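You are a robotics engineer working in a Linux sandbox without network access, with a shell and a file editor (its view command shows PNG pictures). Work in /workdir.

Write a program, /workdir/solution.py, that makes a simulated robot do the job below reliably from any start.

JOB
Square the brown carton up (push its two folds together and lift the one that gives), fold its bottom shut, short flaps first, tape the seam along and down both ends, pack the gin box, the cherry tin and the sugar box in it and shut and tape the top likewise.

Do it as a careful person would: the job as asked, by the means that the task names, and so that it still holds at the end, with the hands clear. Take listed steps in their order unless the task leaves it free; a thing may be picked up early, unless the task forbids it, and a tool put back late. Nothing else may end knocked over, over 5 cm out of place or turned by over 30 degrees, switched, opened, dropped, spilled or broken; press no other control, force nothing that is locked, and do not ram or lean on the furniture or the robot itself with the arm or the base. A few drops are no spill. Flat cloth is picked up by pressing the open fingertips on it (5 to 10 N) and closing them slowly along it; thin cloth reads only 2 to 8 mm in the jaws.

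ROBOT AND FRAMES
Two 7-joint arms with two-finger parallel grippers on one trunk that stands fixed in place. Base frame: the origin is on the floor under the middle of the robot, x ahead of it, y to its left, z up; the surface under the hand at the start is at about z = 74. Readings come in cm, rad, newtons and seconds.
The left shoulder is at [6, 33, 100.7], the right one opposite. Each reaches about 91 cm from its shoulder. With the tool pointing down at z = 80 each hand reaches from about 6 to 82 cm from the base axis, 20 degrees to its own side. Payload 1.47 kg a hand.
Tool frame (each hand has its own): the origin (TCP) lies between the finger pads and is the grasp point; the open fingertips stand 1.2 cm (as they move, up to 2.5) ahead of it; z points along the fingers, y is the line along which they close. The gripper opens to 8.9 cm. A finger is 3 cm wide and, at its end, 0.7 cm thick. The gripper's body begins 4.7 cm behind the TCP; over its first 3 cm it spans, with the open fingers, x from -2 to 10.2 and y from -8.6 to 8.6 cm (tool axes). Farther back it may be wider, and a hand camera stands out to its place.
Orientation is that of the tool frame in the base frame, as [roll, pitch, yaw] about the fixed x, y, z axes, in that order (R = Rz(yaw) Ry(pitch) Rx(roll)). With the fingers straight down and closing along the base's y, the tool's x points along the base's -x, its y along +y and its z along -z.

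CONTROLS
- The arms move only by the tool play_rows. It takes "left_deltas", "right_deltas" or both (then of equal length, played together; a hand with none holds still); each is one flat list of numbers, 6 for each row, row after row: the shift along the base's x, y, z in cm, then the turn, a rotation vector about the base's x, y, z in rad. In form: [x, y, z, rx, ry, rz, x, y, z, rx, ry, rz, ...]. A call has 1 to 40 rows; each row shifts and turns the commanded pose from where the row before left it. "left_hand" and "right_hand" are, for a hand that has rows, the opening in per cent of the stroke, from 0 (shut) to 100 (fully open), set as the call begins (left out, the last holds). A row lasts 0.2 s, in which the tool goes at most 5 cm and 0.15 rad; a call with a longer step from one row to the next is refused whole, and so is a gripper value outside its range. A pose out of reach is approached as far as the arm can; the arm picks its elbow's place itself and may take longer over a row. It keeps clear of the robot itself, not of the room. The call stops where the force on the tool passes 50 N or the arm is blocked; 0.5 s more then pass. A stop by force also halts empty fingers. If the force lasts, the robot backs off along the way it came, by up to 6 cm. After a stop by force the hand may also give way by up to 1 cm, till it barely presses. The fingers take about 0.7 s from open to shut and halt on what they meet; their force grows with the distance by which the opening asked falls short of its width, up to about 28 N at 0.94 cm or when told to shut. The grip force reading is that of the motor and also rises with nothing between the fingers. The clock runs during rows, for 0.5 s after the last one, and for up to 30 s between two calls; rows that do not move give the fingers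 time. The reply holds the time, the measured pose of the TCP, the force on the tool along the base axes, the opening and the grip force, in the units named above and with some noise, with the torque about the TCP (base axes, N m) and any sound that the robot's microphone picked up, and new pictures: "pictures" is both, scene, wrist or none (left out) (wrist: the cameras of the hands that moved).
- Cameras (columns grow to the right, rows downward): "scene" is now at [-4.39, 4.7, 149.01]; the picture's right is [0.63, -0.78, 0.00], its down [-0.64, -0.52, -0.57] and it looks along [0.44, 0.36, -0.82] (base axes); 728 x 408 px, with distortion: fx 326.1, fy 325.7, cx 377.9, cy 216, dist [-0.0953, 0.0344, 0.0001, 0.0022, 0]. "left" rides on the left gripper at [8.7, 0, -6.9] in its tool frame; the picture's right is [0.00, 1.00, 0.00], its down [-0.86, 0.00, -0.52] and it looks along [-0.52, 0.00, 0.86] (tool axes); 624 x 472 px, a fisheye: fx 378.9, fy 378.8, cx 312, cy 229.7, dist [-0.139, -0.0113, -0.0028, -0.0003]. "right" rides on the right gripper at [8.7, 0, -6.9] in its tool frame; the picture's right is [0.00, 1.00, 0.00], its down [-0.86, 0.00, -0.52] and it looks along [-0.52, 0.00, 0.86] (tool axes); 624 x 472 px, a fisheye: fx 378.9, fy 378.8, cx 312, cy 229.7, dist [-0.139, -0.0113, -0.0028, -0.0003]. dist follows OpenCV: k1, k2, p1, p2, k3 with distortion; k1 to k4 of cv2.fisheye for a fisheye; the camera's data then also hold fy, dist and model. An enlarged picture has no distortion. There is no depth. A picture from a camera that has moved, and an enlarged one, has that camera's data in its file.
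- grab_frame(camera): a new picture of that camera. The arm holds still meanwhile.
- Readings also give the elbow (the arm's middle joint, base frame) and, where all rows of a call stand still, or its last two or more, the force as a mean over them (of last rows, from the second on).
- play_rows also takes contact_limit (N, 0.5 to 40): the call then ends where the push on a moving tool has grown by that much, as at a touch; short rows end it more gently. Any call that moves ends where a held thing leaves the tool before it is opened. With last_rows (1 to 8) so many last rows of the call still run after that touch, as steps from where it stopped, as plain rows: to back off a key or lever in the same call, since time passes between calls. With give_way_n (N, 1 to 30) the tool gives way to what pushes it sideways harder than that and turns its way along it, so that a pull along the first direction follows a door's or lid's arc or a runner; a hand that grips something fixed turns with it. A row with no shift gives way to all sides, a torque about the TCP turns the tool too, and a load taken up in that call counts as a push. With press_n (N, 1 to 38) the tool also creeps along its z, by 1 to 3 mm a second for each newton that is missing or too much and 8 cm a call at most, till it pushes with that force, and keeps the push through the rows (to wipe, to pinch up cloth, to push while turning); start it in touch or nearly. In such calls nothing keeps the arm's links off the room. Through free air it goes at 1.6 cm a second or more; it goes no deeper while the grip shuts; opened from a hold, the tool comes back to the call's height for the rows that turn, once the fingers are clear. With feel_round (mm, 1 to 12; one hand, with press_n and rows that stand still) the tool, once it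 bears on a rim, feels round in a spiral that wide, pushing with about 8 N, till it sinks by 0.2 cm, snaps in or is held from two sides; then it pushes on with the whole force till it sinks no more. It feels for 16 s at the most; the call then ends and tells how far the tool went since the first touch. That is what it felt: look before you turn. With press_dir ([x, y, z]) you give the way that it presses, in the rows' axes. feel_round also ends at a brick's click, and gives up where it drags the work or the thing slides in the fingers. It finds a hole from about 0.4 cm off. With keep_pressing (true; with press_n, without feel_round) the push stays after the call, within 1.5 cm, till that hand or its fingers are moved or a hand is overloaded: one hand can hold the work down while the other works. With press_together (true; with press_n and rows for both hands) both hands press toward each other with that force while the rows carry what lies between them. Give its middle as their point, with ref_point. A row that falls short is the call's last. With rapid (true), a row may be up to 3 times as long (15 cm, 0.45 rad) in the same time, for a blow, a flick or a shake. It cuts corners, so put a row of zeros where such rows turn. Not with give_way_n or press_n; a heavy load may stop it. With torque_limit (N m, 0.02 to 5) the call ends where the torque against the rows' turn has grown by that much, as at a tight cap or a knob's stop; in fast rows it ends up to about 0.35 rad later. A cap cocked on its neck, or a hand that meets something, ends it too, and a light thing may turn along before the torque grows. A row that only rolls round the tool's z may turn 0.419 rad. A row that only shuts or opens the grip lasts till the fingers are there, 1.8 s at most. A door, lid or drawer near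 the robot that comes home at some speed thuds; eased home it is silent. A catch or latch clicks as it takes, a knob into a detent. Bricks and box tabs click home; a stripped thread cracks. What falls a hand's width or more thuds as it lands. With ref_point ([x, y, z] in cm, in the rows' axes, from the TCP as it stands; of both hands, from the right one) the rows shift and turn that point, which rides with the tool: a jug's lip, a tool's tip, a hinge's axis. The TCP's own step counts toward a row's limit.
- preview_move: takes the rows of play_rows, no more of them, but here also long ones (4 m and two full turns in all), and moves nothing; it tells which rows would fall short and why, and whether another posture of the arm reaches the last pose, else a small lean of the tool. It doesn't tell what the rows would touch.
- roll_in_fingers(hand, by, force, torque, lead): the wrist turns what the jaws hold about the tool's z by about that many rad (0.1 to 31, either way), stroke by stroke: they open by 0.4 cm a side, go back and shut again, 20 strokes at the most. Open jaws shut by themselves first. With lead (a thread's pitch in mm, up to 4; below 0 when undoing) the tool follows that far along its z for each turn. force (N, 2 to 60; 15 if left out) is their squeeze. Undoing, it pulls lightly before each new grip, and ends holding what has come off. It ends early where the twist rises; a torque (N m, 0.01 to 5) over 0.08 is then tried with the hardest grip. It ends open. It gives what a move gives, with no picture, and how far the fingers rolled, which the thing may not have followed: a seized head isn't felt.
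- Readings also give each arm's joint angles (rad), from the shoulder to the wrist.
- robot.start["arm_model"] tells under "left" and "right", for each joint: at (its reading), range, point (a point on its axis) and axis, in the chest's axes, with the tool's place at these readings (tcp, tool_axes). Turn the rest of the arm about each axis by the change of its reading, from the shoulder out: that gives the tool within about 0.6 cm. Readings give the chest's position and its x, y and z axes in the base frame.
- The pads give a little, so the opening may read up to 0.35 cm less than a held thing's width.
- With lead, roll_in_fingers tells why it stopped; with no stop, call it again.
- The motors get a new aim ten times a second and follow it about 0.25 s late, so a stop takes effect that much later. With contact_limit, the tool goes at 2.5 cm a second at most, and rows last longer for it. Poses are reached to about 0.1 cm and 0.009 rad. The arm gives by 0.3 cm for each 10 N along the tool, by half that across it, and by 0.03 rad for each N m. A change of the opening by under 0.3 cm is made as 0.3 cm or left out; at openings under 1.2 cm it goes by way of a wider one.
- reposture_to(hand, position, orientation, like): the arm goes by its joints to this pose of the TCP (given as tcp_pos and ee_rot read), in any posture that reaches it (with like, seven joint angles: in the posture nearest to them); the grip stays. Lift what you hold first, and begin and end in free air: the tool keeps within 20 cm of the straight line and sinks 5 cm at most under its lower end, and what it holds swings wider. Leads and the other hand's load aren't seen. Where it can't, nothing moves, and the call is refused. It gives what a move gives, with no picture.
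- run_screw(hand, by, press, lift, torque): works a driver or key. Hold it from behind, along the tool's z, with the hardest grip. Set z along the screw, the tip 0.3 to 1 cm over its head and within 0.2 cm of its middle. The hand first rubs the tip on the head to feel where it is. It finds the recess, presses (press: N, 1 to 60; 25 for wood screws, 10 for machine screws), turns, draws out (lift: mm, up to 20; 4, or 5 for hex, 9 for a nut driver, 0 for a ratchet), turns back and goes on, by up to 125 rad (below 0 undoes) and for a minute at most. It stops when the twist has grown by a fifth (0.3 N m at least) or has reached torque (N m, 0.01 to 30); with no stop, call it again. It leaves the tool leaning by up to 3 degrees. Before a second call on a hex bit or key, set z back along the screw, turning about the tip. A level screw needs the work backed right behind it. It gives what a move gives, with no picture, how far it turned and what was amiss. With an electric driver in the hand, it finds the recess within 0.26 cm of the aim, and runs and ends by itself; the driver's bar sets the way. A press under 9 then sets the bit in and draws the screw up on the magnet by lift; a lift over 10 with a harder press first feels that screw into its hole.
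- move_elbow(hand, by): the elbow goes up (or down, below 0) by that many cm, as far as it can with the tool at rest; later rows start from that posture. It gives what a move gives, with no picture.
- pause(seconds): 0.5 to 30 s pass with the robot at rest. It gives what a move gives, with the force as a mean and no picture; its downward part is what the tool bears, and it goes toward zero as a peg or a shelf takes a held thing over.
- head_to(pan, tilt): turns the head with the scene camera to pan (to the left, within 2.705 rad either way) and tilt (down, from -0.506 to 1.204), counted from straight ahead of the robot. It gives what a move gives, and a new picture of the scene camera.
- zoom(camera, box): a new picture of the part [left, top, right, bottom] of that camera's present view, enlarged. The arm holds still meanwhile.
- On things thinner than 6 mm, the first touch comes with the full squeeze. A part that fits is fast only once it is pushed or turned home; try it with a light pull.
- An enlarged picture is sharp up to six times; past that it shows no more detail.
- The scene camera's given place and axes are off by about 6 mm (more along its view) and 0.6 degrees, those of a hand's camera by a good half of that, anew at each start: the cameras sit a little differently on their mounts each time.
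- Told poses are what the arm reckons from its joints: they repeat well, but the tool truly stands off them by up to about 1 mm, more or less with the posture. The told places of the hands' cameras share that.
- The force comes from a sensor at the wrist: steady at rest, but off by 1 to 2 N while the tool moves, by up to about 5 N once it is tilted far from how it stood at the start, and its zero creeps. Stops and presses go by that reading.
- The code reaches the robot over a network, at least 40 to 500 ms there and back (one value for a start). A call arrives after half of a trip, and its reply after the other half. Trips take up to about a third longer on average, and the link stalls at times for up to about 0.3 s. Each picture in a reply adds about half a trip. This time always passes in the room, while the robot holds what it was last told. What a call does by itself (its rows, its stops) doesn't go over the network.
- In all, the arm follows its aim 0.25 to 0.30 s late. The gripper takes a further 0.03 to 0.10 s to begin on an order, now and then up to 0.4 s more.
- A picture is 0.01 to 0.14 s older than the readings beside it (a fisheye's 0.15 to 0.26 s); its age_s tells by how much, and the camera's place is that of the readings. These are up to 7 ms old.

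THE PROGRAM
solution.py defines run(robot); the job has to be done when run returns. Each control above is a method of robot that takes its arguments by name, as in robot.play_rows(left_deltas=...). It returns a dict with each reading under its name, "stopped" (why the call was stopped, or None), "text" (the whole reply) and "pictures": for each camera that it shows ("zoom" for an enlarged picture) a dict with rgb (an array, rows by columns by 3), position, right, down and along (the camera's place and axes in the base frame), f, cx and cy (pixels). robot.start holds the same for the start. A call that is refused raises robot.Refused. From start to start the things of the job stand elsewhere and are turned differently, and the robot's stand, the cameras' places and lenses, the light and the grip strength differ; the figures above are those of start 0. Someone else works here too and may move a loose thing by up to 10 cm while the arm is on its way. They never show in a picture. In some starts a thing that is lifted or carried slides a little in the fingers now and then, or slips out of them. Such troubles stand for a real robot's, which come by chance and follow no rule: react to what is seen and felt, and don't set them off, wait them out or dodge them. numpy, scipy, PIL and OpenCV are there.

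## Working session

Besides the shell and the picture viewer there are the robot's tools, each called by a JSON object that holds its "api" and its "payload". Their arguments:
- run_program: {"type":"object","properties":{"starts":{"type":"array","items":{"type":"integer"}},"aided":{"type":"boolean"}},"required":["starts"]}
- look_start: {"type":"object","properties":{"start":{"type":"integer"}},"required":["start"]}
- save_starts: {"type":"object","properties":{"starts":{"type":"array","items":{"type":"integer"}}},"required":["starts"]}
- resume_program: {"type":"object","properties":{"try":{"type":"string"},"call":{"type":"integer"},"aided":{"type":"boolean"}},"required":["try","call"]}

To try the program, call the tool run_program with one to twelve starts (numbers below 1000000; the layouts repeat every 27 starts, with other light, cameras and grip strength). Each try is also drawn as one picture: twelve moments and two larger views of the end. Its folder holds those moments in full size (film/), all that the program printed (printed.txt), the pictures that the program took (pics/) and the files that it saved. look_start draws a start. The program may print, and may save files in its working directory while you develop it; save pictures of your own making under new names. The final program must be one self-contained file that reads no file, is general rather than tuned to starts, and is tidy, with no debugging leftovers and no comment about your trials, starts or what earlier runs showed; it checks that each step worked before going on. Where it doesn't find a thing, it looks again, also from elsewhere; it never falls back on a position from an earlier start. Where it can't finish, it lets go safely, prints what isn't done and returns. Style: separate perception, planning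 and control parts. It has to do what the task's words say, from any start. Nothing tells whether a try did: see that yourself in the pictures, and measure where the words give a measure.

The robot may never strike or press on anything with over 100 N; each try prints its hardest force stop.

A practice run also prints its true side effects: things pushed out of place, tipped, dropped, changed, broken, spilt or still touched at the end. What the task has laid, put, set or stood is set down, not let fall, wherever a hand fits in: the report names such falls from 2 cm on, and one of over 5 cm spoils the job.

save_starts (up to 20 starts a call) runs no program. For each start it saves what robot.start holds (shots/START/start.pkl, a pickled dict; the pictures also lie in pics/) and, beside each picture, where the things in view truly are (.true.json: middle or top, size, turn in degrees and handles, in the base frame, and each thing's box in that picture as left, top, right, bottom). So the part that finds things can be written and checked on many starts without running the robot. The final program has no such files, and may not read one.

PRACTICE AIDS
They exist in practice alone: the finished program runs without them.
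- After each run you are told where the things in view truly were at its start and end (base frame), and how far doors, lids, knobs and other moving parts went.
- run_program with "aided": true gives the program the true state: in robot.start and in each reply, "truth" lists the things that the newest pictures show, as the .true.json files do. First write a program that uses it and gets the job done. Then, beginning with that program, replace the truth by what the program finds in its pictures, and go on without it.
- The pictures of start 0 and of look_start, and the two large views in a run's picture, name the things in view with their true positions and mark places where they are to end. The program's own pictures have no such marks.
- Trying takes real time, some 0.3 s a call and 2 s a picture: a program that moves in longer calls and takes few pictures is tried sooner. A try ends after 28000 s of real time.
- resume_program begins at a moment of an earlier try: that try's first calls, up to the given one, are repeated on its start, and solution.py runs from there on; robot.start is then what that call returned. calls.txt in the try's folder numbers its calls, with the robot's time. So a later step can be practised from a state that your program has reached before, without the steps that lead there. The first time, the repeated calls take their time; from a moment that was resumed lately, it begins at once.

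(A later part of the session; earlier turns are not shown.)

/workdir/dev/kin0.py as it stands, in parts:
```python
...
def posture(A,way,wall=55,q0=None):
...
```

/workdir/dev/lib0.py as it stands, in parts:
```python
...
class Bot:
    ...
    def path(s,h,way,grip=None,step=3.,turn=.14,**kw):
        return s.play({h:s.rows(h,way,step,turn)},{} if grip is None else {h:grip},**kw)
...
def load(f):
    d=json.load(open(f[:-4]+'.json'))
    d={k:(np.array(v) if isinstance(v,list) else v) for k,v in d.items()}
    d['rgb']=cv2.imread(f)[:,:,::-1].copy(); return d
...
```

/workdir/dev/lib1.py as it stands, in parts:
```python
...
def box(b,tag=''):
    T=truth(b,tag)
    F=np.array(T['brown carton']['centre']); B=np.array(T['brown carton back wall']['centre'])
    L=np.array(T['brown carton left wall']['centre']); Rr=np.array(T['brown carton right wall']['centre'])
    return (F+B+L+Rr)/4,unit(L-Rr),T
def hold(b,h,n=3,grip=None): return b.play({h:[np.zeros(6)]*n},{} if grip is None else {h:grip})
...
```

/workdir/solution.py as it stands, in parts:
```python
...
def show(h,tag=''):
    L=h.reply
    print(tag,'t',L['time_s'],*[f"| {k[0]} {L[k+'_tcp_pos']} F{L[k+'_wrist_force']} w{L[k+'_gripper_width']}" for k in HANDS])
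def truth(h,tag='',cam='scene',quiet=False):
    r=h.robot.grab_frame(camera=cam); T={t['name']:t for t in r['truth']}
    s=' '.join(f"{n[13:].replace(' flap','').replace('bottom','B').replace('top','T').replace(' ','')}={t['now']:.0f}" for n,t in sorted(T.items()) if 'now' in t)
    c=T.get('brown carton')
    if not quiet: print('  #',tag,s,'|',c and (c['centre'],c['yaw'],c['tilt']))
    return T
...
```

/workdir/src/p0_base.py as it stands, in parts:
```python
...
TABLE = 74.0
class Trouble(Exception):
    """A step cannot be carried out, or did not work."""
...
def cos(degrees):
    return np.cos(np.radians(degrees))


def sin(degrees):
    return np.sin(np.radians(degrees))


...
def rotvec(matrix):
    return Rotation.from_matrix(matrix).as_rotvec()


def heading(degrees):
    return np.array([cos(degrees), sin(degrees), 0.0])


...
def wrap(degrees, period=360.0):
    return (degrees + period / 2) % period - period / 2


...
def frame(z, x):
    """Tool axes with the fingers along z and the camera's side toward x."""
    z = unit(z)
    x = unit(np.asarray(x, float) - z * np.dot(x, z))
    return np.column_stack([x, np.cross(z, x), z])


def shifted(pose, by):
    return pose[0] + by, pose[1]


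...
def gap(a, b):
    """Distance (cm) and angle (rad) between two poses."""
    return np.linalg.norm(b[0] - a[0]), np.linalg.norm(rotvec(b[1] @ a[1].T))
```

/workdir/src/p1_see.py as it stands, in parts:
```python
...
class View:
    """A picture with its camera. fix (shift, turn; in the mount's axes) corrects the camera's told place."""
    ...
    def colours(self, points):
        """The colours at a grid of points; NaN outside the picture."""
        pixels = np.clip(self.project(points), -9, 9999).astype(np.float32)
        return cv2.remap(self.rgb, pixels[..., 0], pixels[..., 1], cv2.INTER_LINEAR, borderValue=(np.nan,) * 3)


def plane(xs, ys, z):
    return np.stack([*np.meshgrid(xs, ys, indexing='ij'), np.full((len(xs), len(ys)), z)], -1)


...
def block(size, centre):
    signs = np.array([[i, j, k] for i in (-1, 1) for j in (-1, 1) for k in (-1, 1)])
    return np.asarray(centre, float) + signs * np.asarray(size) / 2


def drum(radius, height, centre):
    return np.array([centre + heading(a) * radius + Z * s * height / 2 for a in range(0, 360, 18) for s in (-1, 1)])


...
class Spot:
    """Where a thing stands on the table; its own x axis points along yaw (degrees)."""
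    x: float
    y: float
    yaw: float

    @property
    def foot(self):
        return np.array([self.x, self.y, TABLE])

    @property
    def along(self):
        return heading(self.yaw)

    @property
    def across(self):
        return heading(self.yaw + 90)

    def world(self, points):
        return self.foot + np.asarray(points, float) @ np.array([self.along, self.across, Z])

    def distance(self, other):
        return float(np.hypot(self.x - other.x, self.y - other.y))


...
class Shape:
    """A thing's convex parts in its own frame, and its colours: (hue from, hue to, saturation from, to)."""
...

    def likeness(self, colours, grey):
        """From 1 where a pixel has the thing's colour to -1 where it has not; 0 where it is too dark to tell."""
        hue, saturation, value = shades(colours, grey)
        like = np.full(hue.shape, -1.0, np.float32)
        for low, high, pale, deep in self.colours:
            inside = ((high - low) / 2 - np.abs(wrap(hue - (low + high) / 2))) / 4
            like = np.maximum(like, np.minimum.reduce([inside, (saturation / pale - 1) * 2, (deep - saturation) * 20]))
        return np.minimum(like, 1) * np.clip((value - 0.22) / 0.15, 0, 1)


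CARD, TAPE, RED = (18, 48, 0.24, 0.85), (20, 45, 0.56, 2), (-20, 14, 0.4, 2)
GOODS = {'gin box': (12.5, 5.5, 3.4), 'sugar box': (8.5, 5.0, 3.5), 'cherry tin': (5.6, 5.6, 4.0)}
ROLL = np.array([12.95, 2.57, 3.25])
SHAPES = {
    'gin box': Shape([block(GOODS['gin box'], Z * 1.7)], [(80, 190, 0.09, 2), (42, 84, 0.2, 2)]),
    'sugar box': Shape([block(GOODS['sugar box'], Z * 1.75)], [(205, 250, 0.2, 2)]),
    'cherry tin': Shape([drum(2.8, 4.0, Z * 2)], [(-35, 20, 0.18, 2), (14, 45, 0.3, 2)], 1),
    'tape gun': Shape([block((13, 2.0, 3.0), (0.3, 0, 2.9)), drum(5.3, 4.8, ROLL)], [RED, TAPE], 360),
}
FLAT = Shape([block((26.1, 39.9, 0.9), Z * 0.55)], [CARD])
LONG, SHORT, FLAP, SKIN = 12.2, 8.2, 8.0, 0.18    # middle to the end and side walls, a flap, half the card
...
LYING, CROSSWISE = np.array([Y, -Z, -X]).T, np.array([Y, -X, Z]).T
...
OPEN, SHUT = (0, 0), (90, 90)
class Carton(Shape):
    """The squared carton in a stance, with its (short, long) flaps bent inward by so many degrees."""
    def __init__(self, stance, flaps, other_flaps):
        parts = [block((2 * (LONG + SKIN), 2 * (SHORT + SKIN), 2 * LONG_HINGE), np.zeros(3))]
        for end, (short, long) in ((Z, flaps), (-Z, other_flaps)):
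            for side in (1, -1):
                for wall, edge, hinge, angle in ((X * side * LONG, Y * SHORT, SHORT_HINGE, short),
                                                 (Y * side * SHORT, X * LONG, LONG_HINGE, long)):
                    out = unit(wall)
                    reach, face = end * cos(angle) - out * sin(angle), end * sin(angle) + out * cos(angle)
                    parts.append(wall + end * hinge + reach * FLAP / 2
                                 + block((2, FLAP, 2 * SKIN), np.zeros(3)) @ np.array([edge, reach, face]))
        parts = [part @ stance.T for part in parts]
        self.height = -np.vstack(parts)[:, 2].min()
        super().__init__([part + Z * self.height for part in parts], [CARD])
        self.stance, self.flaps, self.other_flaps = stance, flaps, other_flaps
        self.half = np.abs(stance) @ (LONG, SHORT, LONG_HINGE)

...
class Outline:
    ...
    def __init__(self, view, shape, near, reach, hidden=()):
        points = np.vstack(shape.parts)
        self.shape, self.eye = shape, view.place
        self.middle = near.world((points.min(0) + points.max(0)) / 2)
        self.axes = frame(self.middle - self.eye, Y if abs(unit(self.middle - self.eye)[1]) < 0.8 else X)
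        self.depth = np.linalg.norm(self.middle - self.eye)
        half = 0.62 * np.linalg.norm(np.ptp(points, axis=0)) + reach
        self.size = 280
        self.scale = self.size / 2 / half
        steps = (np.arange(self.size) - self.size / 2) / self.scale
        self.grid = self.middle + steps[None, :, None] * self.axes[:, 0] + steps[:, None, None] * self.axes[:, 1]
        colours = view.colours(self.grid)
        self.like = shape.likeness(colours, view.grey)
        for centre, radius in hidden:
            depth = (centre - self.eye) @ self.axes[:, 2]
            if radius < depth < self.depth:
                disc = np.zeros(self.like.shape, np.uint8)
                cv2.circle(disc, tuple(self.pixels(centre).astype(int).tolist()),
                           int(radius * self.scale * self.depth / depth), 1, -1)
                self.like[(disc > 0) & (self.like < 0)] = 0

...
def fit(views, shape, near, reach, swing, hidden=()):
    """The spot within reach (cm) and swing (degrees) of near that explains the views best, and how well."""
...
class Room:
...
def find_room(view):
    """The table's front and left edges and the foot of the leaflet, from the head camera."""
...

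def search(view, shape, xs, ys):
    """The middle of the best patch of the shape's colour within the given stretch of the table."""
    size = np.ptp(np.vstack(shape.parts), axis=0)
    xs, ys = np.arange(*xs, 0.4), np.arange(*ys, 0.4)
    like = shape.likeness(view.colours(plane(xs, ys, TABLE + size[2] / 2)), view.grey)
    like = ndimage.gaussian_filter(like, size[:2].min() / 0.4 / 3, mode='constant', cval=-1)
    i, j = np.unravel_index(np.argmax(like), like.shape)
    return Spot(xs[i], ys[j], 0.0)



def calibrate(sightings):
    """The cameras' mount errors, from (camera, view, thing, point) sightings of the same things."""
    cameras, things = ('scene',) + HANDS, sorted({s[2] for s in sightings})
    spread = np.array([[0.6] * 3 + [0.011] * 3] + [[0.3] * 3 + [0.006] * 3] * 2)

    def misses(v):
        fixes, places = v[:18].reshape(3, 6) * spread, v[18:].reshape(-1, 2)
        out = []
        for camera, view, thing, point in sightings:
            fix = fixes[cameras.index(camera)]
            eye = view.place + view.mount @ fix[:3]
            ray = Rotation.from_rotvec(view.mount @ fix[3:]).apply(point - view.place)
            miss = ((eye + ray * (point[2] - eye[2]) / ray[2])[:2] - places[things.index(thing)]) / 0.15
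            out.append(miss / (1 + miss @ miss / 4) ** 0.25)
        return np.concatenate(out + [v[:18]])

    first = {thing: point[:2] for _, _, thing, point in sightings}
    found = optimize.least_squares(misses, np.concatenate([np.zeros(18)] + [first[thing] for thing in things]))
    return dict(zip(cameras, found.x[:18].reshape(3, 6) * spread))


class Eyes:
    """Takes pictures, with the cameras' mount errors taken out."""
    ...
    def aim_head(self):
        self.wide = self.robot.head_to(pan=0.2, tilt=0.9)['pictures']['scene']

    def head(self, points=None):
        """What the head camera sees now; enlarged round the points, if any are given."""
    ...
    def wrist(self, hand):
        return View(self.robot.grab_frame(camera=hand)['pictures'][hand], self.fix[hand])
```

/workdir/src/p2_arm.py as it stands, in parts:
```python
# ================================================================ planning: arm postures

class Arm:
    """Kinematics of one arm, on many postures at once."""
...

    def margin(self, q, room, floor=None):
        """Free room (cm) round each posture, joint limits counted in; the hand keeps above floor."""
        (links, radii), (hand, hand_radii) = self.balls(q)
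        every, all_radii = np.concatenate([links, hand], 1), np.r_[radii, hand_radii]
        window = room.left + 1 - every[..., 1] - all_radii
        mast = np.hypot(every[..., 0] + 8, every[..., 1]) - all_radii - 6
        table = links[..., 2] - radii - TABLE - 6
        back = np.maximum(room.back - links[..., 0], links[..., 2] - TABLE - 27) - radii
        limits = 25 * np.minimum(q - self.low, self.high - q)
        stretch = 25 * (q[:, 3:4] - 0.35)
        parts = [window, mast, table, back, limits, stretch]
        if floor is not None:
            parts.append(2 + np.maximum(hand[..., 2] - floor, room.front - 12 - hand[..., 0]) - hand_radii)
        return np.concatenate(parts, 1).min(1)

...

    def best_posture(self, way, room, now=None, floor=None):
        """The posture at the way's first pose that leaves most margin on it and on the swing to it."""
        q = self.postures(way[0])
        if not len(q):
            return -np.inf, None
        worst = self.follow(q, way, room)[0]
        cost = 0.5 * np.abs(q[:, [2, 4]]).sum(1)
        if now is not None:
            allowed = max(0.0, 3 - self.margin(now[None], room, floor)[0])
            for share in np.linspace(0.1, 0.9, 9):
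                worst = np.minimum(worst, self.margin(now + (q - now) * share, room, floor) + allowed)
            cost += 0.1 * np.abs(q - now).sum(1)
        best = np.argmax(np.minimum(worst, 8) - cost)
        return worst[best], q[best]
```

```bash
cd /workdir/src && python3 - <<'EOF'
s=open('p1_see.py').read()
a=s.index('def search('); b=s.index('def calibrate(')
s=s[:a]+'''def search(view, shape, xs, ys):
    """Where, within the given stretch of the table, the shape's main part shows best by its main colour."""
    part = shape.parts[0]
    size, middle = np.ptp(part, axis=0), part.mean(0)
    xs, ys = np.arange(*xs, 0.4), np.arange(*ys, 0.4)
    like = Shape([part], shape.colours[:1]).likeness(view.colours(plane(xs, ys, TABLE + middle[2])), view.grey)
    like = ndimage.gaussian_filter(like, size[:2].min() / 0.4 / 3, mode='constant', cval=-1)
    i, j = np.unravel_index(np.argmax(like), like.shape)
    return Spot(xs[i] - middle[0], ys[j] - middle[1], 0.0)


'''+s[b:]
s=s.replace("'tape gun': Shape([block((13, 2.0, 3.0), (0.3, 0, 2.9)), drum(5.3, 4.8, ROLL)], [RED, TAPE], 360),",
 "GUN: Shape([drum(5.3, 4.8, ROLL), block((13, 2.0, 3.0), (0.3, 0, 2.9))], [TAPE, RED], 360),")
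s=s.replace("ROLL = np.array([12.95, 2.57, 3.25])","GUN, ROLL = 'tape gun', np.array([12.95, 2.57, 3.25])")
s=s.replace("""    def likeness(self, colours, grey):""","""    @property
    def points(self):
        return np.vstack(self.parts)

    def likeness(self, colours, grey):""")
s=s.replace("        points = np.vstack(shape.parts)\n","        points = shape.points\n")
s=s.replace("-np.vstack(parts)[:, 2].min()","-min(part[:, 2].min() for part in parts)")
s=s.replace("""    def distance(self, other):""","""    def local(self, points):
        return (points - self.foot) @ np.array([self.along, self.across, Z]).T

    def toward(self, other, share):
        return Spot(self.x + (other.x - self.x) * share, self.y + (other.y - self.y) * share,
                    self.yaw + (other.yaw - self.yaw) * share)

    def distance(self, other):""")
open('p1_see.py','w').write(s)

s=open('p2_arm.py').read()
s=s.replace('''# ================================================================ planning: arm postures

''','''# ================================================================ planning: free room and arm postures

@dataclass
class Bulk:
    """An upright box with rounded corners that stands on the table."""
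    spot: Spot
    half: tuple
    top: float
    rounding: float = 0.0

    def distance(self, points):
        p = self.spot.local(points)
        aside = np.linalg.norm(np.maximum(np.abs(p[..., :2]) - self.half, 0), axis=-1) - self.rounding
        return np.maximum(aside, p[..., 2] - self.top)


def bulks(things):
    """What the goods and the tape gun take up where they lie."""
    out = []
    for name, spot in things.items():
        if name == GUN:
            roll, nose = (Spot(*spot.world(p)[:2], spot.yaw) for p in (ROLL, (16, -2.5, 0)))
            out += [Bulk(spot, (6.8, 1), 4.4), Bulk(roll, (0, 0), 5.7, 5.3), Bulk(nose, (9.5, 2.5), 5.9)]
        else:
            length, width, height = GOODS[name]
            rounding = width / 2 if length == width else 0
            out.append(Bulk(spot, (length / 2 - rounding, width / 2 - rounding), height, rounding))
    return out


def clearance(points, obstacles):
    return min((bulk.distance(points).min() for bulk in obstacles), default=np.inf)


''')
s=s.replace('''    def margin(self, q, room, floor=None):
        """Free room (cm) round each posture, joint limits counted in; the hand keeps above floor."""''','''    def margin(self, q, room, obstacles=()):
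        """Free room (cm) round each posture, joint limits counted in."""''')
s=s.replace('''        if floor is not None:
            parts.append(2 + np.maximum(hand[..., 2] - floor, room.front - 12 - hand[..., 0]) - hand_radii)
''','''        parts += [bulk.distance(every) - all_radii + 1 for bulk in obstacles]
''')
s=s.replace("now=None, floor=None","now=None, obstacles=()").replace("room, floor)","room, obstacles)")
open('p2_arm.py','w').write(s)
EOF
cat > p3_plan.py <<'EOF'
# ================================================================ planning: poses of the hands
# A plan is a dict of stages, in their order; a stage gives each hand that moves in it a list of poses.

STROKE = 8.9
SIDES = {'left': 1, 'right': -1}
PARK = {'left': (np.array([23.0, 32.0, 116.0]), frame(-Z, heading(-15))),
        'right': (np.array([23.0, -33.0, 116.0]), frame(-Z, heading(15)))}
FOLD = 20.35    # from the flat carton's middle to each fold


def ways_of(plan):
    return {hand: [pose for stage in plan.values() for pose in stage.get(hand, ())]
            for hand in HANDS if any(hand in stage for stage in plan.values())}


def both(pose, values):
    """A stage in which each hand goes through pose(hand, value)."""
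    return {hand: [pose(hand, value) for value in values] for hand in HANDS}


def ahead(width):
    """How far the fingertips stand ahead of the TCP."""
    return np.sqrt(30.25 - (width / 2 - 0.87) ** 2) - 3


def hand_points(pose, width):
    """Corners of the fingers, knuckles, body and camera."""
    knuckle = [np.interp(width, (0, 3.5, 6.3, 8.9), v) for v in ((5.1, 6.7, 7.8, 8.6), (-4, -4.7, -5.6, -6.8))]
    parts = [block((4.6, 10.2, 0), (0, 0, -4.7)), block((7.4, 8.4, 0), (0, 0, -15.5)),
             block((2.3, 3.4, 3.7), (-4.65, 0, -10.15)), block((3.3, 3.6, 3.2), (8.95, 0, -8.1))]
    for side in (1, -1):
        parts += [block((3, 1.3, 3), (0, side * (width / 2 + 0.65), ahead(width) - 2.4)),
                  block((3, 0.6, 0), (0, side * (width / 2 + 0.3), ahead(width))),
                  block((1.4, 0, 0), (0, side * knuckle[0], knuckle[1]))]
    return pose[0] + np.vstack(parts) @ pose[1].T


def pointing(spot, hand, lean, pitch):
    """Where the fingers point: down, pitched forward, with the hand leaning out to its own side."""
    return (spot.along * sin(pitch) - Z * cos(pitch)) * cos(lean) - spot.across * SIDES[hand] * sin(lean)


def outward(spot, hand, lean, pitch):
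    return frame(pointing(spot, hand, lean, pitch), spot.across * SIDES[hand])


def touch(point, tool, width=0.0, x=0.0, y=0.0):
    """The pose that has the fingertips' place (x, y) at the point."""
    return point - tool @ (x, y, ahead(width)), tool


def stand(point, tool, width=0.0, y=0.0):
    """The pose that has the fingertips' lower edge at the point's height."""
    return touch(point + Z * 1.5 * abs(tool[2, 0]), tool, width, y=y)


def look_pose(things, room, bearing_of_camera):
    x, y, _ = np.mean([spot.world(SHAPES[name].points.mean(0)) for name, spot in things.items()], 0)
    return np.array([np.clip(x, 35, 55), min(y, room.left - 16), TABLE + 29]), frame(-Z, heading(bearing_of_camera))


def plan_slide(spot, target, pitch):
    """Both hands press on the flat carton and slide it to the target."""
    def pose(hand, at, height):
        return stand(at.world((-2, 14 * SIDES[hand], height)), frame(pointing(at, hand, 8, pitch), at.along))
    return dict(over=both(lambda hand, _: pose(hand, spot, 14), [0]),
                down=both(lambda hand, _: pose(hand, spot, 1.6), [0]),
                slide=both(lambda hand, share: pose(hand, spot.toward(target, share), 1.0), (0.25, 0.5, 0.75, 1)),
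                up=both(lambda hand, _: pose(hand, target, 14), [0]))


def plan_square(spot, pitch):
    """The left hand pushes the left fold in. One right finger lifts the right fold, and the other then
    presses the walls on to their stop, from where they spring back to square."""
    def left(angle, inward=0.0, height=0.0):
        lean = max(6, angle - 54)
        tool = frame(pointing(spot, 'left', lean, 0), spot.along)
        return stand(spot.world((0, FOLD - shift(angle) - inward, 0.15 + 1.2 * sin(lean) - 0.12 + height)), tool, y=0.6)

    def shift(angle):
        return 11 * (1 - cos(min(angle, 76)))

    def right(angle, lean, inward=0.0, height=0.0):
        tool = frame(pointing(spot, 'right', lean, pitch * min(angle / 90, 1.4)), spot.along)
        across = FOLD - shift(angle) - 2 * LONG - 2 * SHORT * cos(angle) + inward
        return stand(spot.world((0, across + 0.1, 0.15 + 2 * SHORT * sin(angle) + height)), tool, STROKE, y=STROKE / 2)

    def cap(angle, height):
        lean = np.interp(angle, (76, 100), (3, 0))
        return right(angle, lean, 0, 0.21 + height - STROKE * sin(lean))

    angles = (4, 10, 20, 30, 40, 50, 60, 68, 76)
    return dict(over=dict(left=[left(0, -1.2, 13)], right=[right(0, 14, -1.2, 13)]),
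                down=dict(left=[left(0, -1.2, 2), left(0, -1.2)], right=[right(0, 14, -1.2, 2), right(0, 14, -1.2)]),
                push=dict(left=[left(0, 1.0)], right=[right(0, 14, 1.0)]),
                lift=dict(left=[left(a, cos(a) ** 2) for a in angles],
                          right=[right(a, 14, cos(a) ** 2, -0.5 * sin(a)) for a in angles]),
                cap=dict(right=[cap(76, -0.4)]),
                leave=dict(left=[left(76, -2, 1), left(76, -5, 16)]),
                bend=dict(right=[cap(a, -0.5) for a in (83, 90, 100, 110, 120, 128, 136)]),
                back=dict(right=[cap(a, 0.4) for a in (125, 112, 100, 90)] + [cap(88, 5)]))


def squared_spot(spot):
    return Spot(*spot.world((0, FOLD - 11 * (1 - cos(76)) - LONG - SKIN, 0))[:2], spot.yaw)


def plan_tip(shape, spot, target, pitch):
    """Both hands clamp the carton from the sides, tip it a quarter turn forward and set it down at the target."""
    def pose(hand, share, gap_to_wall, lift=0.0):
        at = spot.toward(target, share)
        points = (shape.points - Z * shape.height) @ turn(Y, 90 * share).T
        point = at.world((0, SIDES[hand] * (shape.half[1] + SKIN + gap_to_wall), lift - points[:, 2].min()))
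        return touch(point, outward(at, hand, 24, pitch - 90 * share), CLAMP, x=-1.5)
    return dict(over=both(lambda hand, _: pose(hand, 0, 4, 12), [0]),
                down=both(lambda hand, _: pose(hand, 0, 1.5), [0]),
                clamp=both(lambda hand, _: pose(hand, 0, -0.6), [0]),
                turn=both(lambda hand, share: pose(hand, share, -0.6, 1.5), np.linspace(0, 1, 10)),
                lower=both(lambda hand, _: pose(hand, 1, -0.6, 0.05), [0]),
                release=both(lambda hand, _: pose(hand, 1, 1.0, 0.05), [0]),
                up=both(lambda hand, _: pose(hand, 1, 5, 7), [0]))


CLAMP = 5.0


def flat_target(spot, room, obstacles):
    """Where the flat carton has to lie for the hands to have room at its folds."""
    rim = np.array([(x, y, 0.5) for x in np.linspace(-13.1, 13.1, 14) for y in np.linspace(-FOLD, FOLD, 21)
                    if abs(x) > 13 or abs(y) > 20])
    origin = Spot(0, 0, 0)
    down = plan_square(origin, 0)['down']
    hands = origin.local(np.vstack([hand_points(down['left'][1], 0), hand_points(down['right'][1], STROKE)]))
    room_now = min(clearance(spot.world(rim), obstacles), 1.0)
    best_x = max(room.front + 8, min(48, room.back - 18))

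    def worth(target):
        way = min(clearance(spot.toward(target, share).world(rim), obstacles) for share in (0.25, 0.5, 0.75, 1))
        return (min(clearance(target.world(hands), obstacles), 2) + 5 * min(way - room_now, 0)
                - 0.1 * max(abs(target.x - best_x) - 3, 0) - 0.03 * max(abs(target.yaw) - 8, 0)
                - 0.01 * target.distance(spot) - 0.2 * (target is not spot))

    return max([spot] + [Spot(x, spot.y + dy, spot.yaw * share) for x in np.linspace(spot.x, best_x, 4)
                         for dy in range(-8, 9) for share in (1, 0.6, 0.3, 0)], key=worth)


EOF
cat > p4_control.py <<'EOF'
# ================================================================ control

class Hands:
    """Moves the two hands and keeps track of the poses that they are told to hold."""

    def __init__(self, robot):
        self.robot, self.reply = robot, robot.start
        self.arms = {hand: Arm(robot.start, hand) for hand in HANDS}
        self.aim = {hand: self.pose(hand) for hand in HANDS}
        self.room = Room(front=20.0, left=max(45.0, self.pose('left')[0][1] + 8), back=62.0)
        self.heard = ''

    def pose(self, hand):
        return (np.array(self.reply[hand + '_tcp_pos'], float),
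                Rotation.from_euler('xyz', self.reply[hand + '_ee_rot']).as_matrix())

    def force(self, hand):
        return np.array(self.reply[hand + '_wrist_force'], float)

    def forces(self):
        return {hand: self.force(hand) for hand in HANDS}

    def width(self, hand):
        return self.reply[hand + '_gripper_width']

    def joints(self, hand):
        return np.array(self.reply[hand + '_joint angles'], float)

    def balls(self):
        """Balls that hold both arms as they stand."""
        return [ball for hand, arm in self.arms.items() for centres, radii in arm.balls(self.joints(hand)[None])
                for ball in zip(centres[0], radii + 1)]

    def move(self, left=None, right=None, step=3.0, turn_step=0.14, grip=None, rest=0, **options):
        """Both hands go through their lists of poses in step. False if a touch ended the move."""
        ways = {hand: way for hand, way in zip(HANDS, (left, right)) if way is not None}
        now, rows = dict(self.aim), {hand: [] for hand in ways}
        for poses in zip(*ways.values()):
            deltas = {hand: np.r_[pose[0] - now[hand][0], rotvec(pose[1] @ now[hand][1].T)]
                      for hand, pose in zip(ways, poses)}
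            count = max(max(np.linalg.norm(d[:3]) / step, np.linalg.norm(d[3:]) / turn_step) for d in deltas.values())
            count = max(1, int(np.ceil(count - 1e-6)))
            for hand, pose in zip(ways, poses):
                rows[hand] += [deltas[hand] / count] * count
                now[hand] = pose
        rows = {hand: np.array(r + [np.zeros(6)] * rest) for hand, r in rows.items()}
        for hand, width in (grip or {}).items():
            options[hand + '_hand'] = float(np.clip(width / STROKE * 100, 0, 100))
        for first in range(0, len(next(iter(rows.values()))), 40):
            part = {hand + '_deltas': r[first:first + 40].ravel().round(5).tolist() for hand, r in rows.items()}
            self.reply = self.robot.play_rows(**part, **options)
            self.heard += ' '.join(line for line in self.reply['text'].split('\n') if 'heard' in line)
            if self.reply['stopped'] or 'commanded pose' in self.reply['text']:
                self.aim = {hand: self.pose(hand) for hand in HANDS}
                log('STOP', self.reply['text'].split('\n')[0][:300])
                if 'contact_limit' in options:
                    return False
                raise Trouble('a move was stopped: ' + str(self.reply['stopped'] or 'out of reach'))
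        self.aim = now
        return True

    def go(self, hand, *way, width=None, **options):
        return self.move(**{hand: way}, grip=None if width is None else {hand: width}, **options)

    def nudge(self, hand, by, **options):
        return self.go(hand, shifted(self.aim[hand], by), **options)

    def grip(self, hand, width):
        """Opens or shuts the fingers where they are; gives the opening that they reach."""
        self.go(hand, self.aim[hand], width=width, rest=4)
        return self.width(hand)

    def press(self, hands, way, force, reach):
        """Steps along the way till each hand pushes with the force; gives how far each went."""
        zero, gone = self.forces(), dict.fromkeys(hands, 0.0)
        while True:
            missing = {hand: force + (self.force(hand) - zero[hand]) @ way for hand in hands}
            steps = {hand: min(lack / 28, 0.3) if lack > 1.5 else 0.0 for hand, lack in missing.items()}
            if not any(steps.values()):
                return gone
            gone = {hand: gone[hand] + steps[hand] for hand in hands}
            if max(gone.values()) > reach:
                raise Trouble('there was nothing to press on')
            self.move(**{hand: [shifted(self.aim[hand], way * steps[hand])] for hand in hands})

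    def margin(self, ways):
        """The least free room (cm) that the arms have on the ways, each in its best posture."""
        return min(self.arms[hand].best_posture(way, self.room)[0] for hand, way in ways.items())

    def swing(self, hand, way, obstacles):
        """Goes by the joints to the way's first pose, in a posture from which the whole way can be followed."""
        margin, q = self.arms[hand].best_posture(way, self.room, self.joints(hand), obstacles)
        log('swing', hand, margin, q)
        if margin < -3:
            raise Trouble(f'the {hand} arm has no posture for its next move')
        position, tool = way[0]
        self.reply = self.robot.reposture_to(hand=hand, position=position.tolist(), like=q.tolist(),
                                             orientation=Rotation.from_matrix(tool).as_euler('xyz').tolist())
        self.aim[hand] = self.pose(hand)
        if self.reply['stopped']:
            raise Trouble('a move was stopped: ' + str(self.reply['stopped']))


EOF
cat > p5_job.py <<'EOF'
# ================================================================ the job

class Job:
    def __init__(self, robot):
        self.hands, self.eyes = Hands(robot), Eyes(robot)
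        self.things = {}                      # where the goods and the tape gun lie on the table
        self.shape, self.spot = FLAT, None    # the carton

    @property
    def room(self):
        return self.hands.room

    # ---- getting about

    def obstacles(self):
        """What an arm has to stay out of when it swings."""
        out = [Bulk(Spot(self.room.front + 45, 0, 0), (50, 200), 8)]
        if self.spot is not None:
            size = np.abs(self.shape.points).max(0)
            out.append(Bulk(self.spot, size[:2], size[2]))
        return out

    def swing(self, hand, way):
        self.hands.swing(hand, way, self.obstacles())

    def park(self, *hands):
        for hand in hands or HANDS:
            if gap(self.hands.aim[hand], PARK[hand])[0] > 2:
                self.swing(hand, [PARK[hand]])

    def choose(self, plan, choices):
        """The first choice whose plan leaves the arms enough room, or else the one that leaves most."""
        margins = []
        for choice in choices:
            margins.append(self.hands.margin(ways_of(plan(choice))))
            if margins[-1] > 3:
                break
        log('choose', np.array(margins))
        return choices[int(np.argmax(margins))]

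    def approach(self, plan, choices):
        """Brings the hands to the start of plan(choice), then makes sure that the carton is still there."""
        for _ in range(4):
            choice = self.choose(plan, choices)
            ways = ways_of(plan(choice))
            for hand in HANDS:
                if hand not in ways:
                    self.park(hand)
            for hand, way in ways.items():
                self.swing(hand, way)
            expected = self.spot
            self.find_carton()
            if self.spot.distance(expected) < 2.5 and abs(self.spot.yaw - expected.yaw) < 7:
                return plan(choice)
        raise Trouble('the carton does not stay in its place')

    # ---- looking

    def look(self, shape, near, reach=11, swing=30):
        box = near.world(block(np.ptp(shape.points, axis=0) + (2 * reach, 2 * reach, 0), shape.points.mean(0)))
        return fit([self.eyes.head(box)], shape, near, reach, swing, self.hands.balls())

    def find_carton(self):
        spot, quality = self.look(self.shape, self.spot)
        if quality < 0.75:
            self.park()
            spot, quality = self.look(self.shape, self.spot, 20, 45)
        check(self, spot, quality)
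        if quality < 0.6:
            raise Trouble('the carton is not in the state expected')
        self.spot = spot

    def find_all(self):
        """Finds the table, the flat carton, the goods and the tape gun with the head camera."""
        room = self.hands.room = find_room(self.eyes.head())
        view = self.eyes.head(block((66, 100, 6), (room.front + 23, room.left - 43, TABLE + 3)))
        deep = (room.front, room.front + 50)
        places = {name: (deep, (room.left - 32, room.left), 90) for name in GOODS}
        places[GUN] = (deep, (room.left - 88, room.left - 55), 45)
        for name, (xs, ys, swing) in places.items():
            self.things[name], quality = fit([view], SHAPES[name], search(view, SHAPES[name], xs, ys), 6, swing)
            if quality < 0.55:
                raise Trouble(f'the {name} is not to be seen')
        near = search(view, FLAT, (room.front - 8, room.back), (room.left - 80, room.left - 10))
        self.spot = fit([view], FLAT, near, 6, 45)[0]
        return [('scene', view, name, spot.world(SHAPES[name].points.mean(0))) for name, spot in self.things.items()]

    def survey(self):
        """Finds everything, and sets the cameras right by seeing the same things from several sides."""
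        self.park()
        self.eyes.aim_head()
        sightings = self.find_all()
        for hand, names in (('left', GOODS), ('right', [GUN])):
            things = {name: self.things[name] for name in names}
            for camera_side in (90, -90):
                self.swing(hand, [look_pose(things, self.room, camera_side)])
                self.hands.grip(hand, STROKE)
                view = self.eyes.wrist(hand)
                for name, near in things.items():
                    spot, quality = fit([view], SHAPES[name], near, 5, 10)
                    log('sight', hand, name, spot.x, spot.y, spot.yaw, quality)
                    if quality > 0.8:
                        sightings.append((hand, view, name, spot.world(SHAPES[name].points.mean(0))))
            self.park(hand)
        self.eyes.fix = calibrate(sightings + self.find_all())
        self.find_all()
        check_all(self)

    # ---- making up the carton

    def slide_flat(self):
        target = flat_target(self.spot, self.room, bulks(self.things))
        log('flat', self.spot, target)
        if target is self.spot:
            return
        plan = self.approach(lambda pitch: plan_slide(self.spot, target, pitch), (0, 10, 20))
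        self.hands.move(**plan['down'], grip=dict(left=0, right=0))
        gone = self.hands.press(HANDS, -Z, 6, 1.5)
        show(self.hands, f'pressed {gone}')
        self.hands.move(**{hand: [shifted(pose, Z * (0.6 - gone[hand])) for pose in way]
                           for hand, way in plan['slide'].items()}, step=1.5)
        show(self.hands, 'slid')
        self.hands.move(**plan['up'])
        self.spot = target

    def square(self):
        hands = self.hands
        plan = self.approach(lambda pitch: plan_square(self.spot, pitch), (0, 6, 12, 18))
        hands.move(**plan['down'], step=2, grip=dict(left=0, right=STROKE))
        show(hands, 'down')
        hands.move(**plan['push'], step=0.5)
        show(hands, 'push')
        for k in range(0, 9, 3):
            hands.move(**{h: w[k:k+3] for h, w in plan['lift'].items()}, step=1.0)
            show(hands, 'lift'); truth(hands)
        hands.move(**plan['cap'], step=0.4, turn_step=0.05)
        show(hands, 'cap'); truth(hands)
        hands.move(**plan['leave'], step=2)
        show(hands, 'leave'); truth(hands)
        for k in range(0, 7, 3):
            hands.move(**{h: w[k:k+3] for h, w in plan['bend'].items()}, step=1.0)
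            show(hands, 'bend'); truth(hands)
        hands.move(**plan['back'], step=1.5)
        self.shape, self.spot = Carton(LYING, OPEN, OPEN), squared_spot(self.spot)

    def tip(self, after, targets):
        """Tips the carton a quarter turn; after is its shape then."""
        hands = self.hands
        choices = [(target, pitch) for target in targets for pitch in (60, 70, 50, 78, 42)]
        chosen = []

        def plan_for(choice):
            chosen[:] = choice
            return plan_tip(self.shape, self.spot, *choice)
        plan = self.approach(plan_for, choices)
        hands.move(**plan['down'], grip=dict(left=CLAMP, right=CLAMP))
        show(hands, 'down')
        hands.move(**plan['clamp'], step=0.5)
        show(hands, 'clamp')
        hands.move(**plan['turn'], step=2, turn_step=0.1)
        show(hands, 'turn')
        hands.move(**plan['lower'], step=0.5)
        show(hands, 'lower')
        hands.move(**plan['release'], step=0.6)
        hands.move(**plan['up'])
        self.shape, self.spot = after, chosen[0]

    def stand_up(self):
        self.tip(Carton(CROSSWISE, OPEN, OPEN), [Spot(max(self.room.front + 9, 46), self.room.left - 46, 0)])


STEPS = ['survey', 'slide_flat', 'square', 'stand_up', 'find_carton']
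EOF
cat > dbg.py <<'EOF'
import pickle, base64, time, traceback
np.set_printoptions(precision=2,suppress=True,linewidth=200)
def _f(x):
    if isinstance(x,(float,np.floating)): return round(float(x),2)
    if isinstance(x,Spot): return '(%.1f %.1f %.1f)'%(x.x,x.y,x.yaw)
    return x
def log(*a): print(*[_f(x) for x in a])
def show(h,tag=''):
    L=h.reply
    print(tag,'t',L['time_s'],*[f"| {k[0]} {L[k+'_tcp_pos']} F{L[k+'_wrist_force']} w{L[k+'_gripper_width']}" for k in HANDS])
def _T(r): return {t['name']:t for t in r.get('truth',[])}
def _tl(T):
    s=' '.join(f"{n[13:].replace(' flap','').replace('bottom','B').replace('top','T').replace(' ','').replace('wall','W').replace('front','f').replace('back','b').replace('left','l').replace('right','r')}={t['now']:.0f}" for n,t in sorted(T.items()) if 'now' in t)
    c=T.get('brown carton'); return s+' | '+str(c and (c['centre'],c['yaw'],c['tilt']))
def truth(h,tag='',cam='scene',quiet=False):
    if not AIDED[0]: return {}
    T=_T(h.robot.grab_frame(camera=cam))
    if not quiet: print('  #',tag,_tl(T))
    return T
def check(job,spot,quality):
    T=_T(job.eyes.robot.last); o=''
    W=[T.get('brown carton'+n) for n in ('',' back wall',' left wall',' right wall')]
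    for a,b in ((0,1),(2,3)):
        if W[a] and W[b] and job.shape is not FLAT:
            c=(np.array(W[a]['centre'])+W[b]['centre'])/2; o='err %.2f %.2f z%.1f yaw %.1f'%(spot.x-c[0],spot.y-c[1],c[2],wrap(spot.yaw-W[a]['yaw'],90))
    if job.shape is FLAT and W[0]:
        y=W[0]['yaw']; c=np.array(W[0]['centre'])+heading(y)*8.1; o='err %.2f %.2f yaw %.1f'%(spot.x-c[0],spot.y-c[1],wrap(spot.yaw-y,90))
    log('carton',job.spot,'->',spot,quality,o,_tl(T).split('|')[0] if T else '')
def check_all(job):
    T=_T(job.eyes.robot.last); log('room',job.room,'fix',*job.eyes.fix.values())
    for n,p in job.things.items():
        t=T.get('red '+n if n==GUN else n)
        if t: b=t['handles'][0] if n==GUN else t['centre']; log(' ',n,p,'err',p.x-b[0],p.y-b[1],wrap(p.yaw-t['yaw'],SHAPES[n].period))
    check(job,job.spot,0)
AIDED=[False]
class Proxy:
    def __init__(s,robot,n): s.r=robot; s.n=n; s.start=s.last=robot.start; s.Refused=robot.Refused; AIDED[0]='truth' in robot.start
    def __getattr__(s,k):
        f=getattr(s.r,k)
        def g(**kw):
            s.n+=1; s.last=f(**kw); return s.last
        return g
def run(robot):
    robot=Proxy(robot,0); job=Job(robot); first=0
    if CK:
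        ck=pickle.loads(base64.b64decode(CK)); robot.n=ck['n']; first=ck['k']+1
        mk=lambda v: Spot(*v)
        job.things={n:mk(v) for n,v in ck['things'].items()}; job.spot=mk(ck['spot']); job.shape=FLAT if ck['shape'] is None else Carton(*ck['shape'])
        job.hands.room=Room(*ck['room']); job.hands.aim=ck['aim']; job.eyes.fix=ck['fix']; job.eyes.wide=dict(ck['wide'],rgb=np.zeros(ck['wide']['rgb'],np.uint8))
        for k,v in ck['more'].items(): setattr(job,k,v)
    for k in range(first,len(STEPS)):
        name=STEPS[k]; t0=time.time(); print('==',k,name)
        try: eval('job.'+name+('' if '(' in name else '()'))
        except Exception: traceback.print_exc(limit=-3,file=__import__('sys').stdout); truth(job.hands,'FAILED'); return
        t=lambda p:(p.x,p.y,p.yaw)
        pickle.dump(dict(n=robot.n,k=k,things={n:t(p) for n,p in job.things.items()},spot=t(job.spot),shape=None if job.shape is FLAT else (job.shape.stance,job.shape.flaps,job.shape.other_flaps),
            room=tuple(vars(job.room).values()),aim=job.hands.aim,fix=job.eyes.fix,wide={**{a:b for a,b in job.eyes.wide.items() if a!='rgb'},'rgb':job.eyes.wide['rgb'].shape},
            more={a:b for a,b in vars(job).items() if isinstance(b,(int,float,str,list,set))}),open(f'ck{k}.pkl','wb'))
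        print('== done',k,name,'call',robot.n,'sim',robot.last['time_s'],'real %.0f'%(time.time()-t0))
        if k==LAST: break
EOF
cat > mk.sh <<'EOF'
# usage: mk.sh [LAST [RUNDIR CK]]
cd /workdir/src; cat p0_base.py p1*.py p2*.py p3*.py p4*.py p5*.py dbg.py > ../solution.py
python3 - "$@" >> ../solution.py <<'PY'
import sys,base64,pickle
a=sys.argv[1:]; print('LAST =',a[0] if a else 99)
if len(a)>1:
    b=open(f'/workdir/runs/{a[1]}/ck{a[2]}.pkl','rb').read(); print('CK =',repr(base64.b64encode(b).decode())); print('resume at call',pickle.loads(b)['n'],file=sys.stderr)
else: print('CK = None')
PY
python3 -m py_compile ../solution.py
EOF
sh mk.sh && cat > /tmp/v.py <<'EOF'
import pickle,glob,sys,json,time
sys.path.insert(0,'/workdir')
from solution import *
L=pickle.load(open('/workdir/dev/layouts.pkl','rb'))
for s in range(27):
    d=pickle.load(open(glob.glob(f'/workdir/runs/0[23][901]_start{s}/survey.pkl')[-1],'rb'))
    room=find_room(View(d['pic'])); view=View(d.get('zoom',d['pic'])); o=f'{s:2}'
    deep = (room.front, room.front + 50)
    places = {name: (deep, (room.left - 32, room.left), 90) for name in GOODS}
    places[GUN] = (deep, (room.left - 88, room.left - 55), 45); things={}
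    for name, (xs, ys, swing) in places.items():
        p,q = fit([view], SHAPES[name], search(view, SHAPES[name], xs, ys), 6, swing); things[name]=p
        o+=' %.1f/%.2f'%(p.distance(Spot(**L[s][1][name])),q)
    spot=fit([view], FLAT, search(view, FLAT, (room.front - 8, room.back), (room.left - 80, room.left - 10)), 6, 45)[0]
    t0=time.time(); t=flat_target(spot,room,bulks(things)); dn=plan_square(t,0)['down']
    log(o,spot,'same' if t is spot else t,clearance(hand_points(dn['left'][1],0),bulks(things)),clearance(hand_points(dn['right'][1],STROKE),bulks(things)),time.time()-t0)
EOF
python3 /tmp/v.py
```

```text
 0 0.0/0.92 0.0/0.95 0.0/0.99 0.0/0.95 (42.9 14.8 20.7) (46.3 14.8 0.0) 2.65 2.48 0.22
 1 0.0/0.95 0.0/1.00 0.0/0.99 0.0/0.93 (57.9 4.1 0.8) (51.3 4.1 0.8) 2.46 2.48 0.24
 2 0.0/0.94 0.0/1.00 0.0/0.99 0.0/0.95 (56.5 2.5 -6.9) (50.8 2.5 -4.1) 2.65 3.41 0.22
 3 0.0/0.97 0.0/0.98 0.0/0.90 0.0/0.92 (49.1 15.4 6.7) (49.1 12.4 6.7) 2.09 4.6 0.2
 4 0.0/0.99 0.0/0.98 0.0/0.84 0.1/0.94 (56.8 5.8 -25.0) (50.9 7.8 -7.5) 2.56 2.88 0.2
 5 0.0/1.00 0.0/1.00 0.0/0.98 0.0/0.92 (53.6 0.4 13.5) (48.0 4.4 8.1) 2.53 2.02 0.22
 6 0.0/0.99 0.0/0.98 0.0/0.95 0.1/0.95 (53.6 3.8 31.4) (49.9 1.8 0.0) 2.46 2.54 0.21
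 7 0.0/0.89 0.0/0.99 0.0/0.98 0.1/0.92 (61.7 3.2 1.2) (57.7 2.2 1.2) 3.92 2.48 0.21
 8 0.0/0.86 0.0/0.98 0.0/0.89 0.0/0.93 (62.8 2.2 14.6) (56.2 2.2 14.6) 2.46 2.05 0.22
 9 0.0/0.98 0.0/0.99 0.0/0.93 0.0/0.94 (64.4 2.5 -9.0) (51.0 0.5 -5.4) 2.46 6.94 0.2
10 0.0/0.98 0.0/0.99 0.0/0.99 0.0/0.94 (59.2 8.5 0.3) (48.2 8.5 0.3) 3.57 2.79 0.21
11 0.0/0.99 0.0/1.00 0.0/0.94 0.0/0.93 (61.2 10.9 -5.3) (48.0 10.9 -3.2) 2.46 8.02 0.2
12 0.0/0.98 0.0/0.99 0.0/0.81 0.0/0.93 (54.3 4.8 16.5) (50.1 4.8 4.9) 2.46 2.48 0.2
13 0.0/0.89 0.0/0.98 0.0/0.99 0.0/0.94 (57.4 7.5 -11.0) (51.1 7.5 -6.6) 5.75 3.14 0.2
14 0.0/0.99 0.0/1.00 0.0/0.85 0.0/0.96 (64.9 6.8 28.6) (54.8 4.8 0.0) 2.46 3.34 0.22
15 0.0/0.96 0.0/0.97 0.0/0.99 0.1/0.93 (64.1 9.1 -18.9) (59.2 4.1 -5.7) 2.18 3.73 0.23
16 0.0/0.97 0.0/0.95 0.0/0.92 0.0/0.91 (58.2 9.3 10.4) (48.0 9.3 6.2) 2.46 2.48 0.21
17 0.0/0.93 0.0/0.99 0.0/0.89 0.0/0.93 (52.6 5.1 15.1) (52.6 8.1 0.0) 2.49 2.35 0.22
18 0.0/0.90 0.0/0.98 0.0/0.97 0.1/0.92 (37.7 15.9 -2.4) (44.6 17.9 -2.4) 3.65 2.06 0.22
19 0.0/0.97 0.0/0.99 0.0/1.00 0.0/0.93 (65.7 1.3 0.8) (61.0 3.3 0.0) 1.96 1.96 0.22
20 0.0/0.94 0.0/0.98 0.0/0.99 0.0/0.92 (55.7 8.8 1.1) (50.6 8.8 1.1) 2.65 2.48 0.22
21 0.0/0.99 0.0/0.99 0.0/0.86 0.0/0.96 (38.9 10.9 -6.9) (41.9 10.9 -2.1) 3.15 2.54 0.22
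22 0.0/0.93 0.0/0.90 0.0/0.98 0.0/0.93 (61.6 0.1 -21.2) (50.2 0.1 -6.4) 5.74 6.94 0.22
23 0.0/0.90 0.0/0.98 0.0/0.98 0.0/0.91 (52.9 8.0 18.7) (49.6 8.0 5.6) 2.46 2.48 0.22
24 0.0/0.98 0.0/0.96 0.0/0.99 0.1/0.92 (48.3 9.8 -4.2) same 2.46 2.48 0.22
25 0.0/0.96 0.0/0.97 0.0/0.97 0.0/0.90 (59.3 6.6 -0.5) same 2.1 2.48 0.22
26 0.0/0.96 0.0/0.99 0.0/0.88 0.0/0.92 (51.8 12.3 -10.8) same 4.6 4.79 0.22
```

{"api": "run_program", "payload": {"starts": [20], "aided": true}}

```text
start 20: the program crashed; ended at 43 s after 23 calls; force stops 0; side effects: none; picture: runs/034_start20/film.png
truly, at the start (base frame, cm): brown carton middle [56.8, 16.0, 74.2], turned -90.0 degrees; gin box middle [68.8, 40.5, 75.7], turned -85.0 degrees; brown carton inside top [52.3, 16.0, 82.3], turned -90.0 degrees; cherry tin middle [59.5, 36.7, 76.0], turned -126.0 degrees; sugar box middle [41.7, 36.4, 75.7], turned 83.0 degrees; brown carton back wall middle [56.8, 0.0, 75.1], turned to 178.0 degrees (shut 90.0, open 0.0); brown carton back bottom flap middle [47.7, 0.0, 75.1], turned to 0.0 degrees (shut 90.0, open 0.0); brown carton back top flap middle [65.9, 0.0, 75.1], turned to 0.0 degrees (shut 90.0, open 0.0); red tape gun middle [61.7, -21.8, 76.9], turned -2.0 degrees; brown carton front bottom flap middle [47.7, 16.0, 74.2], turned to 0.0 degrees (shut 90.0, open 0.0); brown carton left wall middle [56.8, 20.0, 74.8], turned to 2.0 degrees (shut 90.0, open 0.0); brown carton left bottom flap middle [48.1, 20.0, 74.8], turned to 0.0 degrees (shut 90.0, open 0.0); brown carton front top flap middle [65.9, 16.0, 74.2], turned to 0.0 degrees (shut 90.0, open 0.0); brown carton left top flap middle [65.5, 20.0, 74.8], turned to 0.0 degrees (shut 90.0, open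 0.0)
truly, at the end (base frame, cm): gin box middle [68.8, 40.5, 75.7], turned -85.0 degrees; brown carton inside top [52.3, 16.0, 82.3], turned -90.0 degrees; cherry tin middle [59.5, 36.7, 76.0], turned -126.0 degrees; sugar box middle [41.7, 36.4, 75.7], turned 83.0 degrees
truly, parts that move: brown carton back wall turns from 90 (shut) to 0 (open) degrees: 178 at the start, 178 to 178 on the way, 178 at the end; brown carton back bottom flap turns from 90 (shut) to 0 (open) degrees: 0 at the start, 0 to 0 on the way, 0 at the end; brown carton back top flap turns from 90 (shut) to 0 (open) degrees: 0 at the start, 0 to 0 on the way, 0 at the end; brown carton front bottom flap turns from 90 (shut) to 0 (open) degrees: 0 at the start, 0 to 0 on the way, 0 at the end; brown carton left wall turns from 90 (shut) to 0 (open) degrees: 2 at the start, 2 to 2 on the way, 2 at the end; brown carton left bottom flap turns from 90 (shut) to 0 (open) degrees: 0 at the start, 0 to 0 on the way, 0 at the end; brown carton front top flap turns from 90 (shut) to 0 (open) degrees: 0 at the start, 0 to 0 on the way, 0 at the end; brown carton left top flap turns from 90 (shut) to 0 (open) degrees: 0 at the start, 0 to 0 on the way, 0 at the end
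== 0 survey
swing left 5.19 [ 0.03 -0.94  0.01  2.18  0.01  1.9  -0.22]
swing right 16.24 [ 0.03 -0.94 -0.01  2.18 -0.01  1.9  -0.24]
swing left 5.3 [-0.05  0.04 -0.01  1.82  0.    1.29  1.51]
sight left gin box 69.2 40.46 -84.65 0.98
sight left sugar box 41.56 36.21 82.92 0.99
sight left cherry tin 59.73 36.65 -8.76 0.98
swing left 5.58 [-0.07  0.04  0.01  1.81 -0.    1.29 -1.63]
sight left gin box 68.78 40.97 -84.76 0.97
sight left sugar box 41.13 36.82 82.35 0.99
sight left cherry tin 59.24 37.07 -3.24 1.0
swing left 8.22 [ 0.03 -0.94  0.01  2.18  0.01  1.9  -0.22]
swing right 17.57 [ 0.32  0.09 -0.07  1.75  0.01  1.3  -1.32]
sight right tape gun 52.31 -23.21 -1.15 0.97
swing right 19.45 [ 0.24  0.09  0.02  1.75 -0.    1.3   1.83]
sight right tape gun 52.79 -23.42 -1.53 0.92
swing right 17.44 [ 0.03 -0.94 -0.01  2.18 -0.01  1.9  -0.24]
room Room(front=37.25, left=51.5, back=87.0) fix [ 0.34  0.05 -0.27  0.01  0.01  0.01] [-0.15 -0.22  0.18  0.   -0.    0.  ] [ 0.15  0.09  0.01 -0.    0.    0.  ]
  gin box (68.7 40.6 -83.7) err -0.09 0.11 1.32
  sugar box (41.5 36.6 82.8) err -0.2 0.16 -0.17
  cherry tin (59.5 36.9 -4.8) err -0.05 0.16 0.22
carton (56.9 8.0 0.6) -> (56.9 8.0 0.6) 0   
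Traceback (most recent call last):
  File "solution.py", line 1013, in run
    print('== done',k,name,'call',robot.n,'sim',robot.last['time_s'],'real %.0f'%(time.time()-t0))
                                                ~~~~~~~~~~^^^^^^^^^^
KeyError: 'time_s'
```

```bash
cd /workdir/src && sed -i "s/robot.last\['time_s'\]/job.hands.reply['time_s']/" dbg.py
sh mk.sh; wc -l ../solution.py; cat ../runs/034_start20/calls.txt | tail -3
```

```text
1016 ../solution.py
21 41.0 s zoom
22 42.2 s grab_frame
23 42.6 s zoom
```

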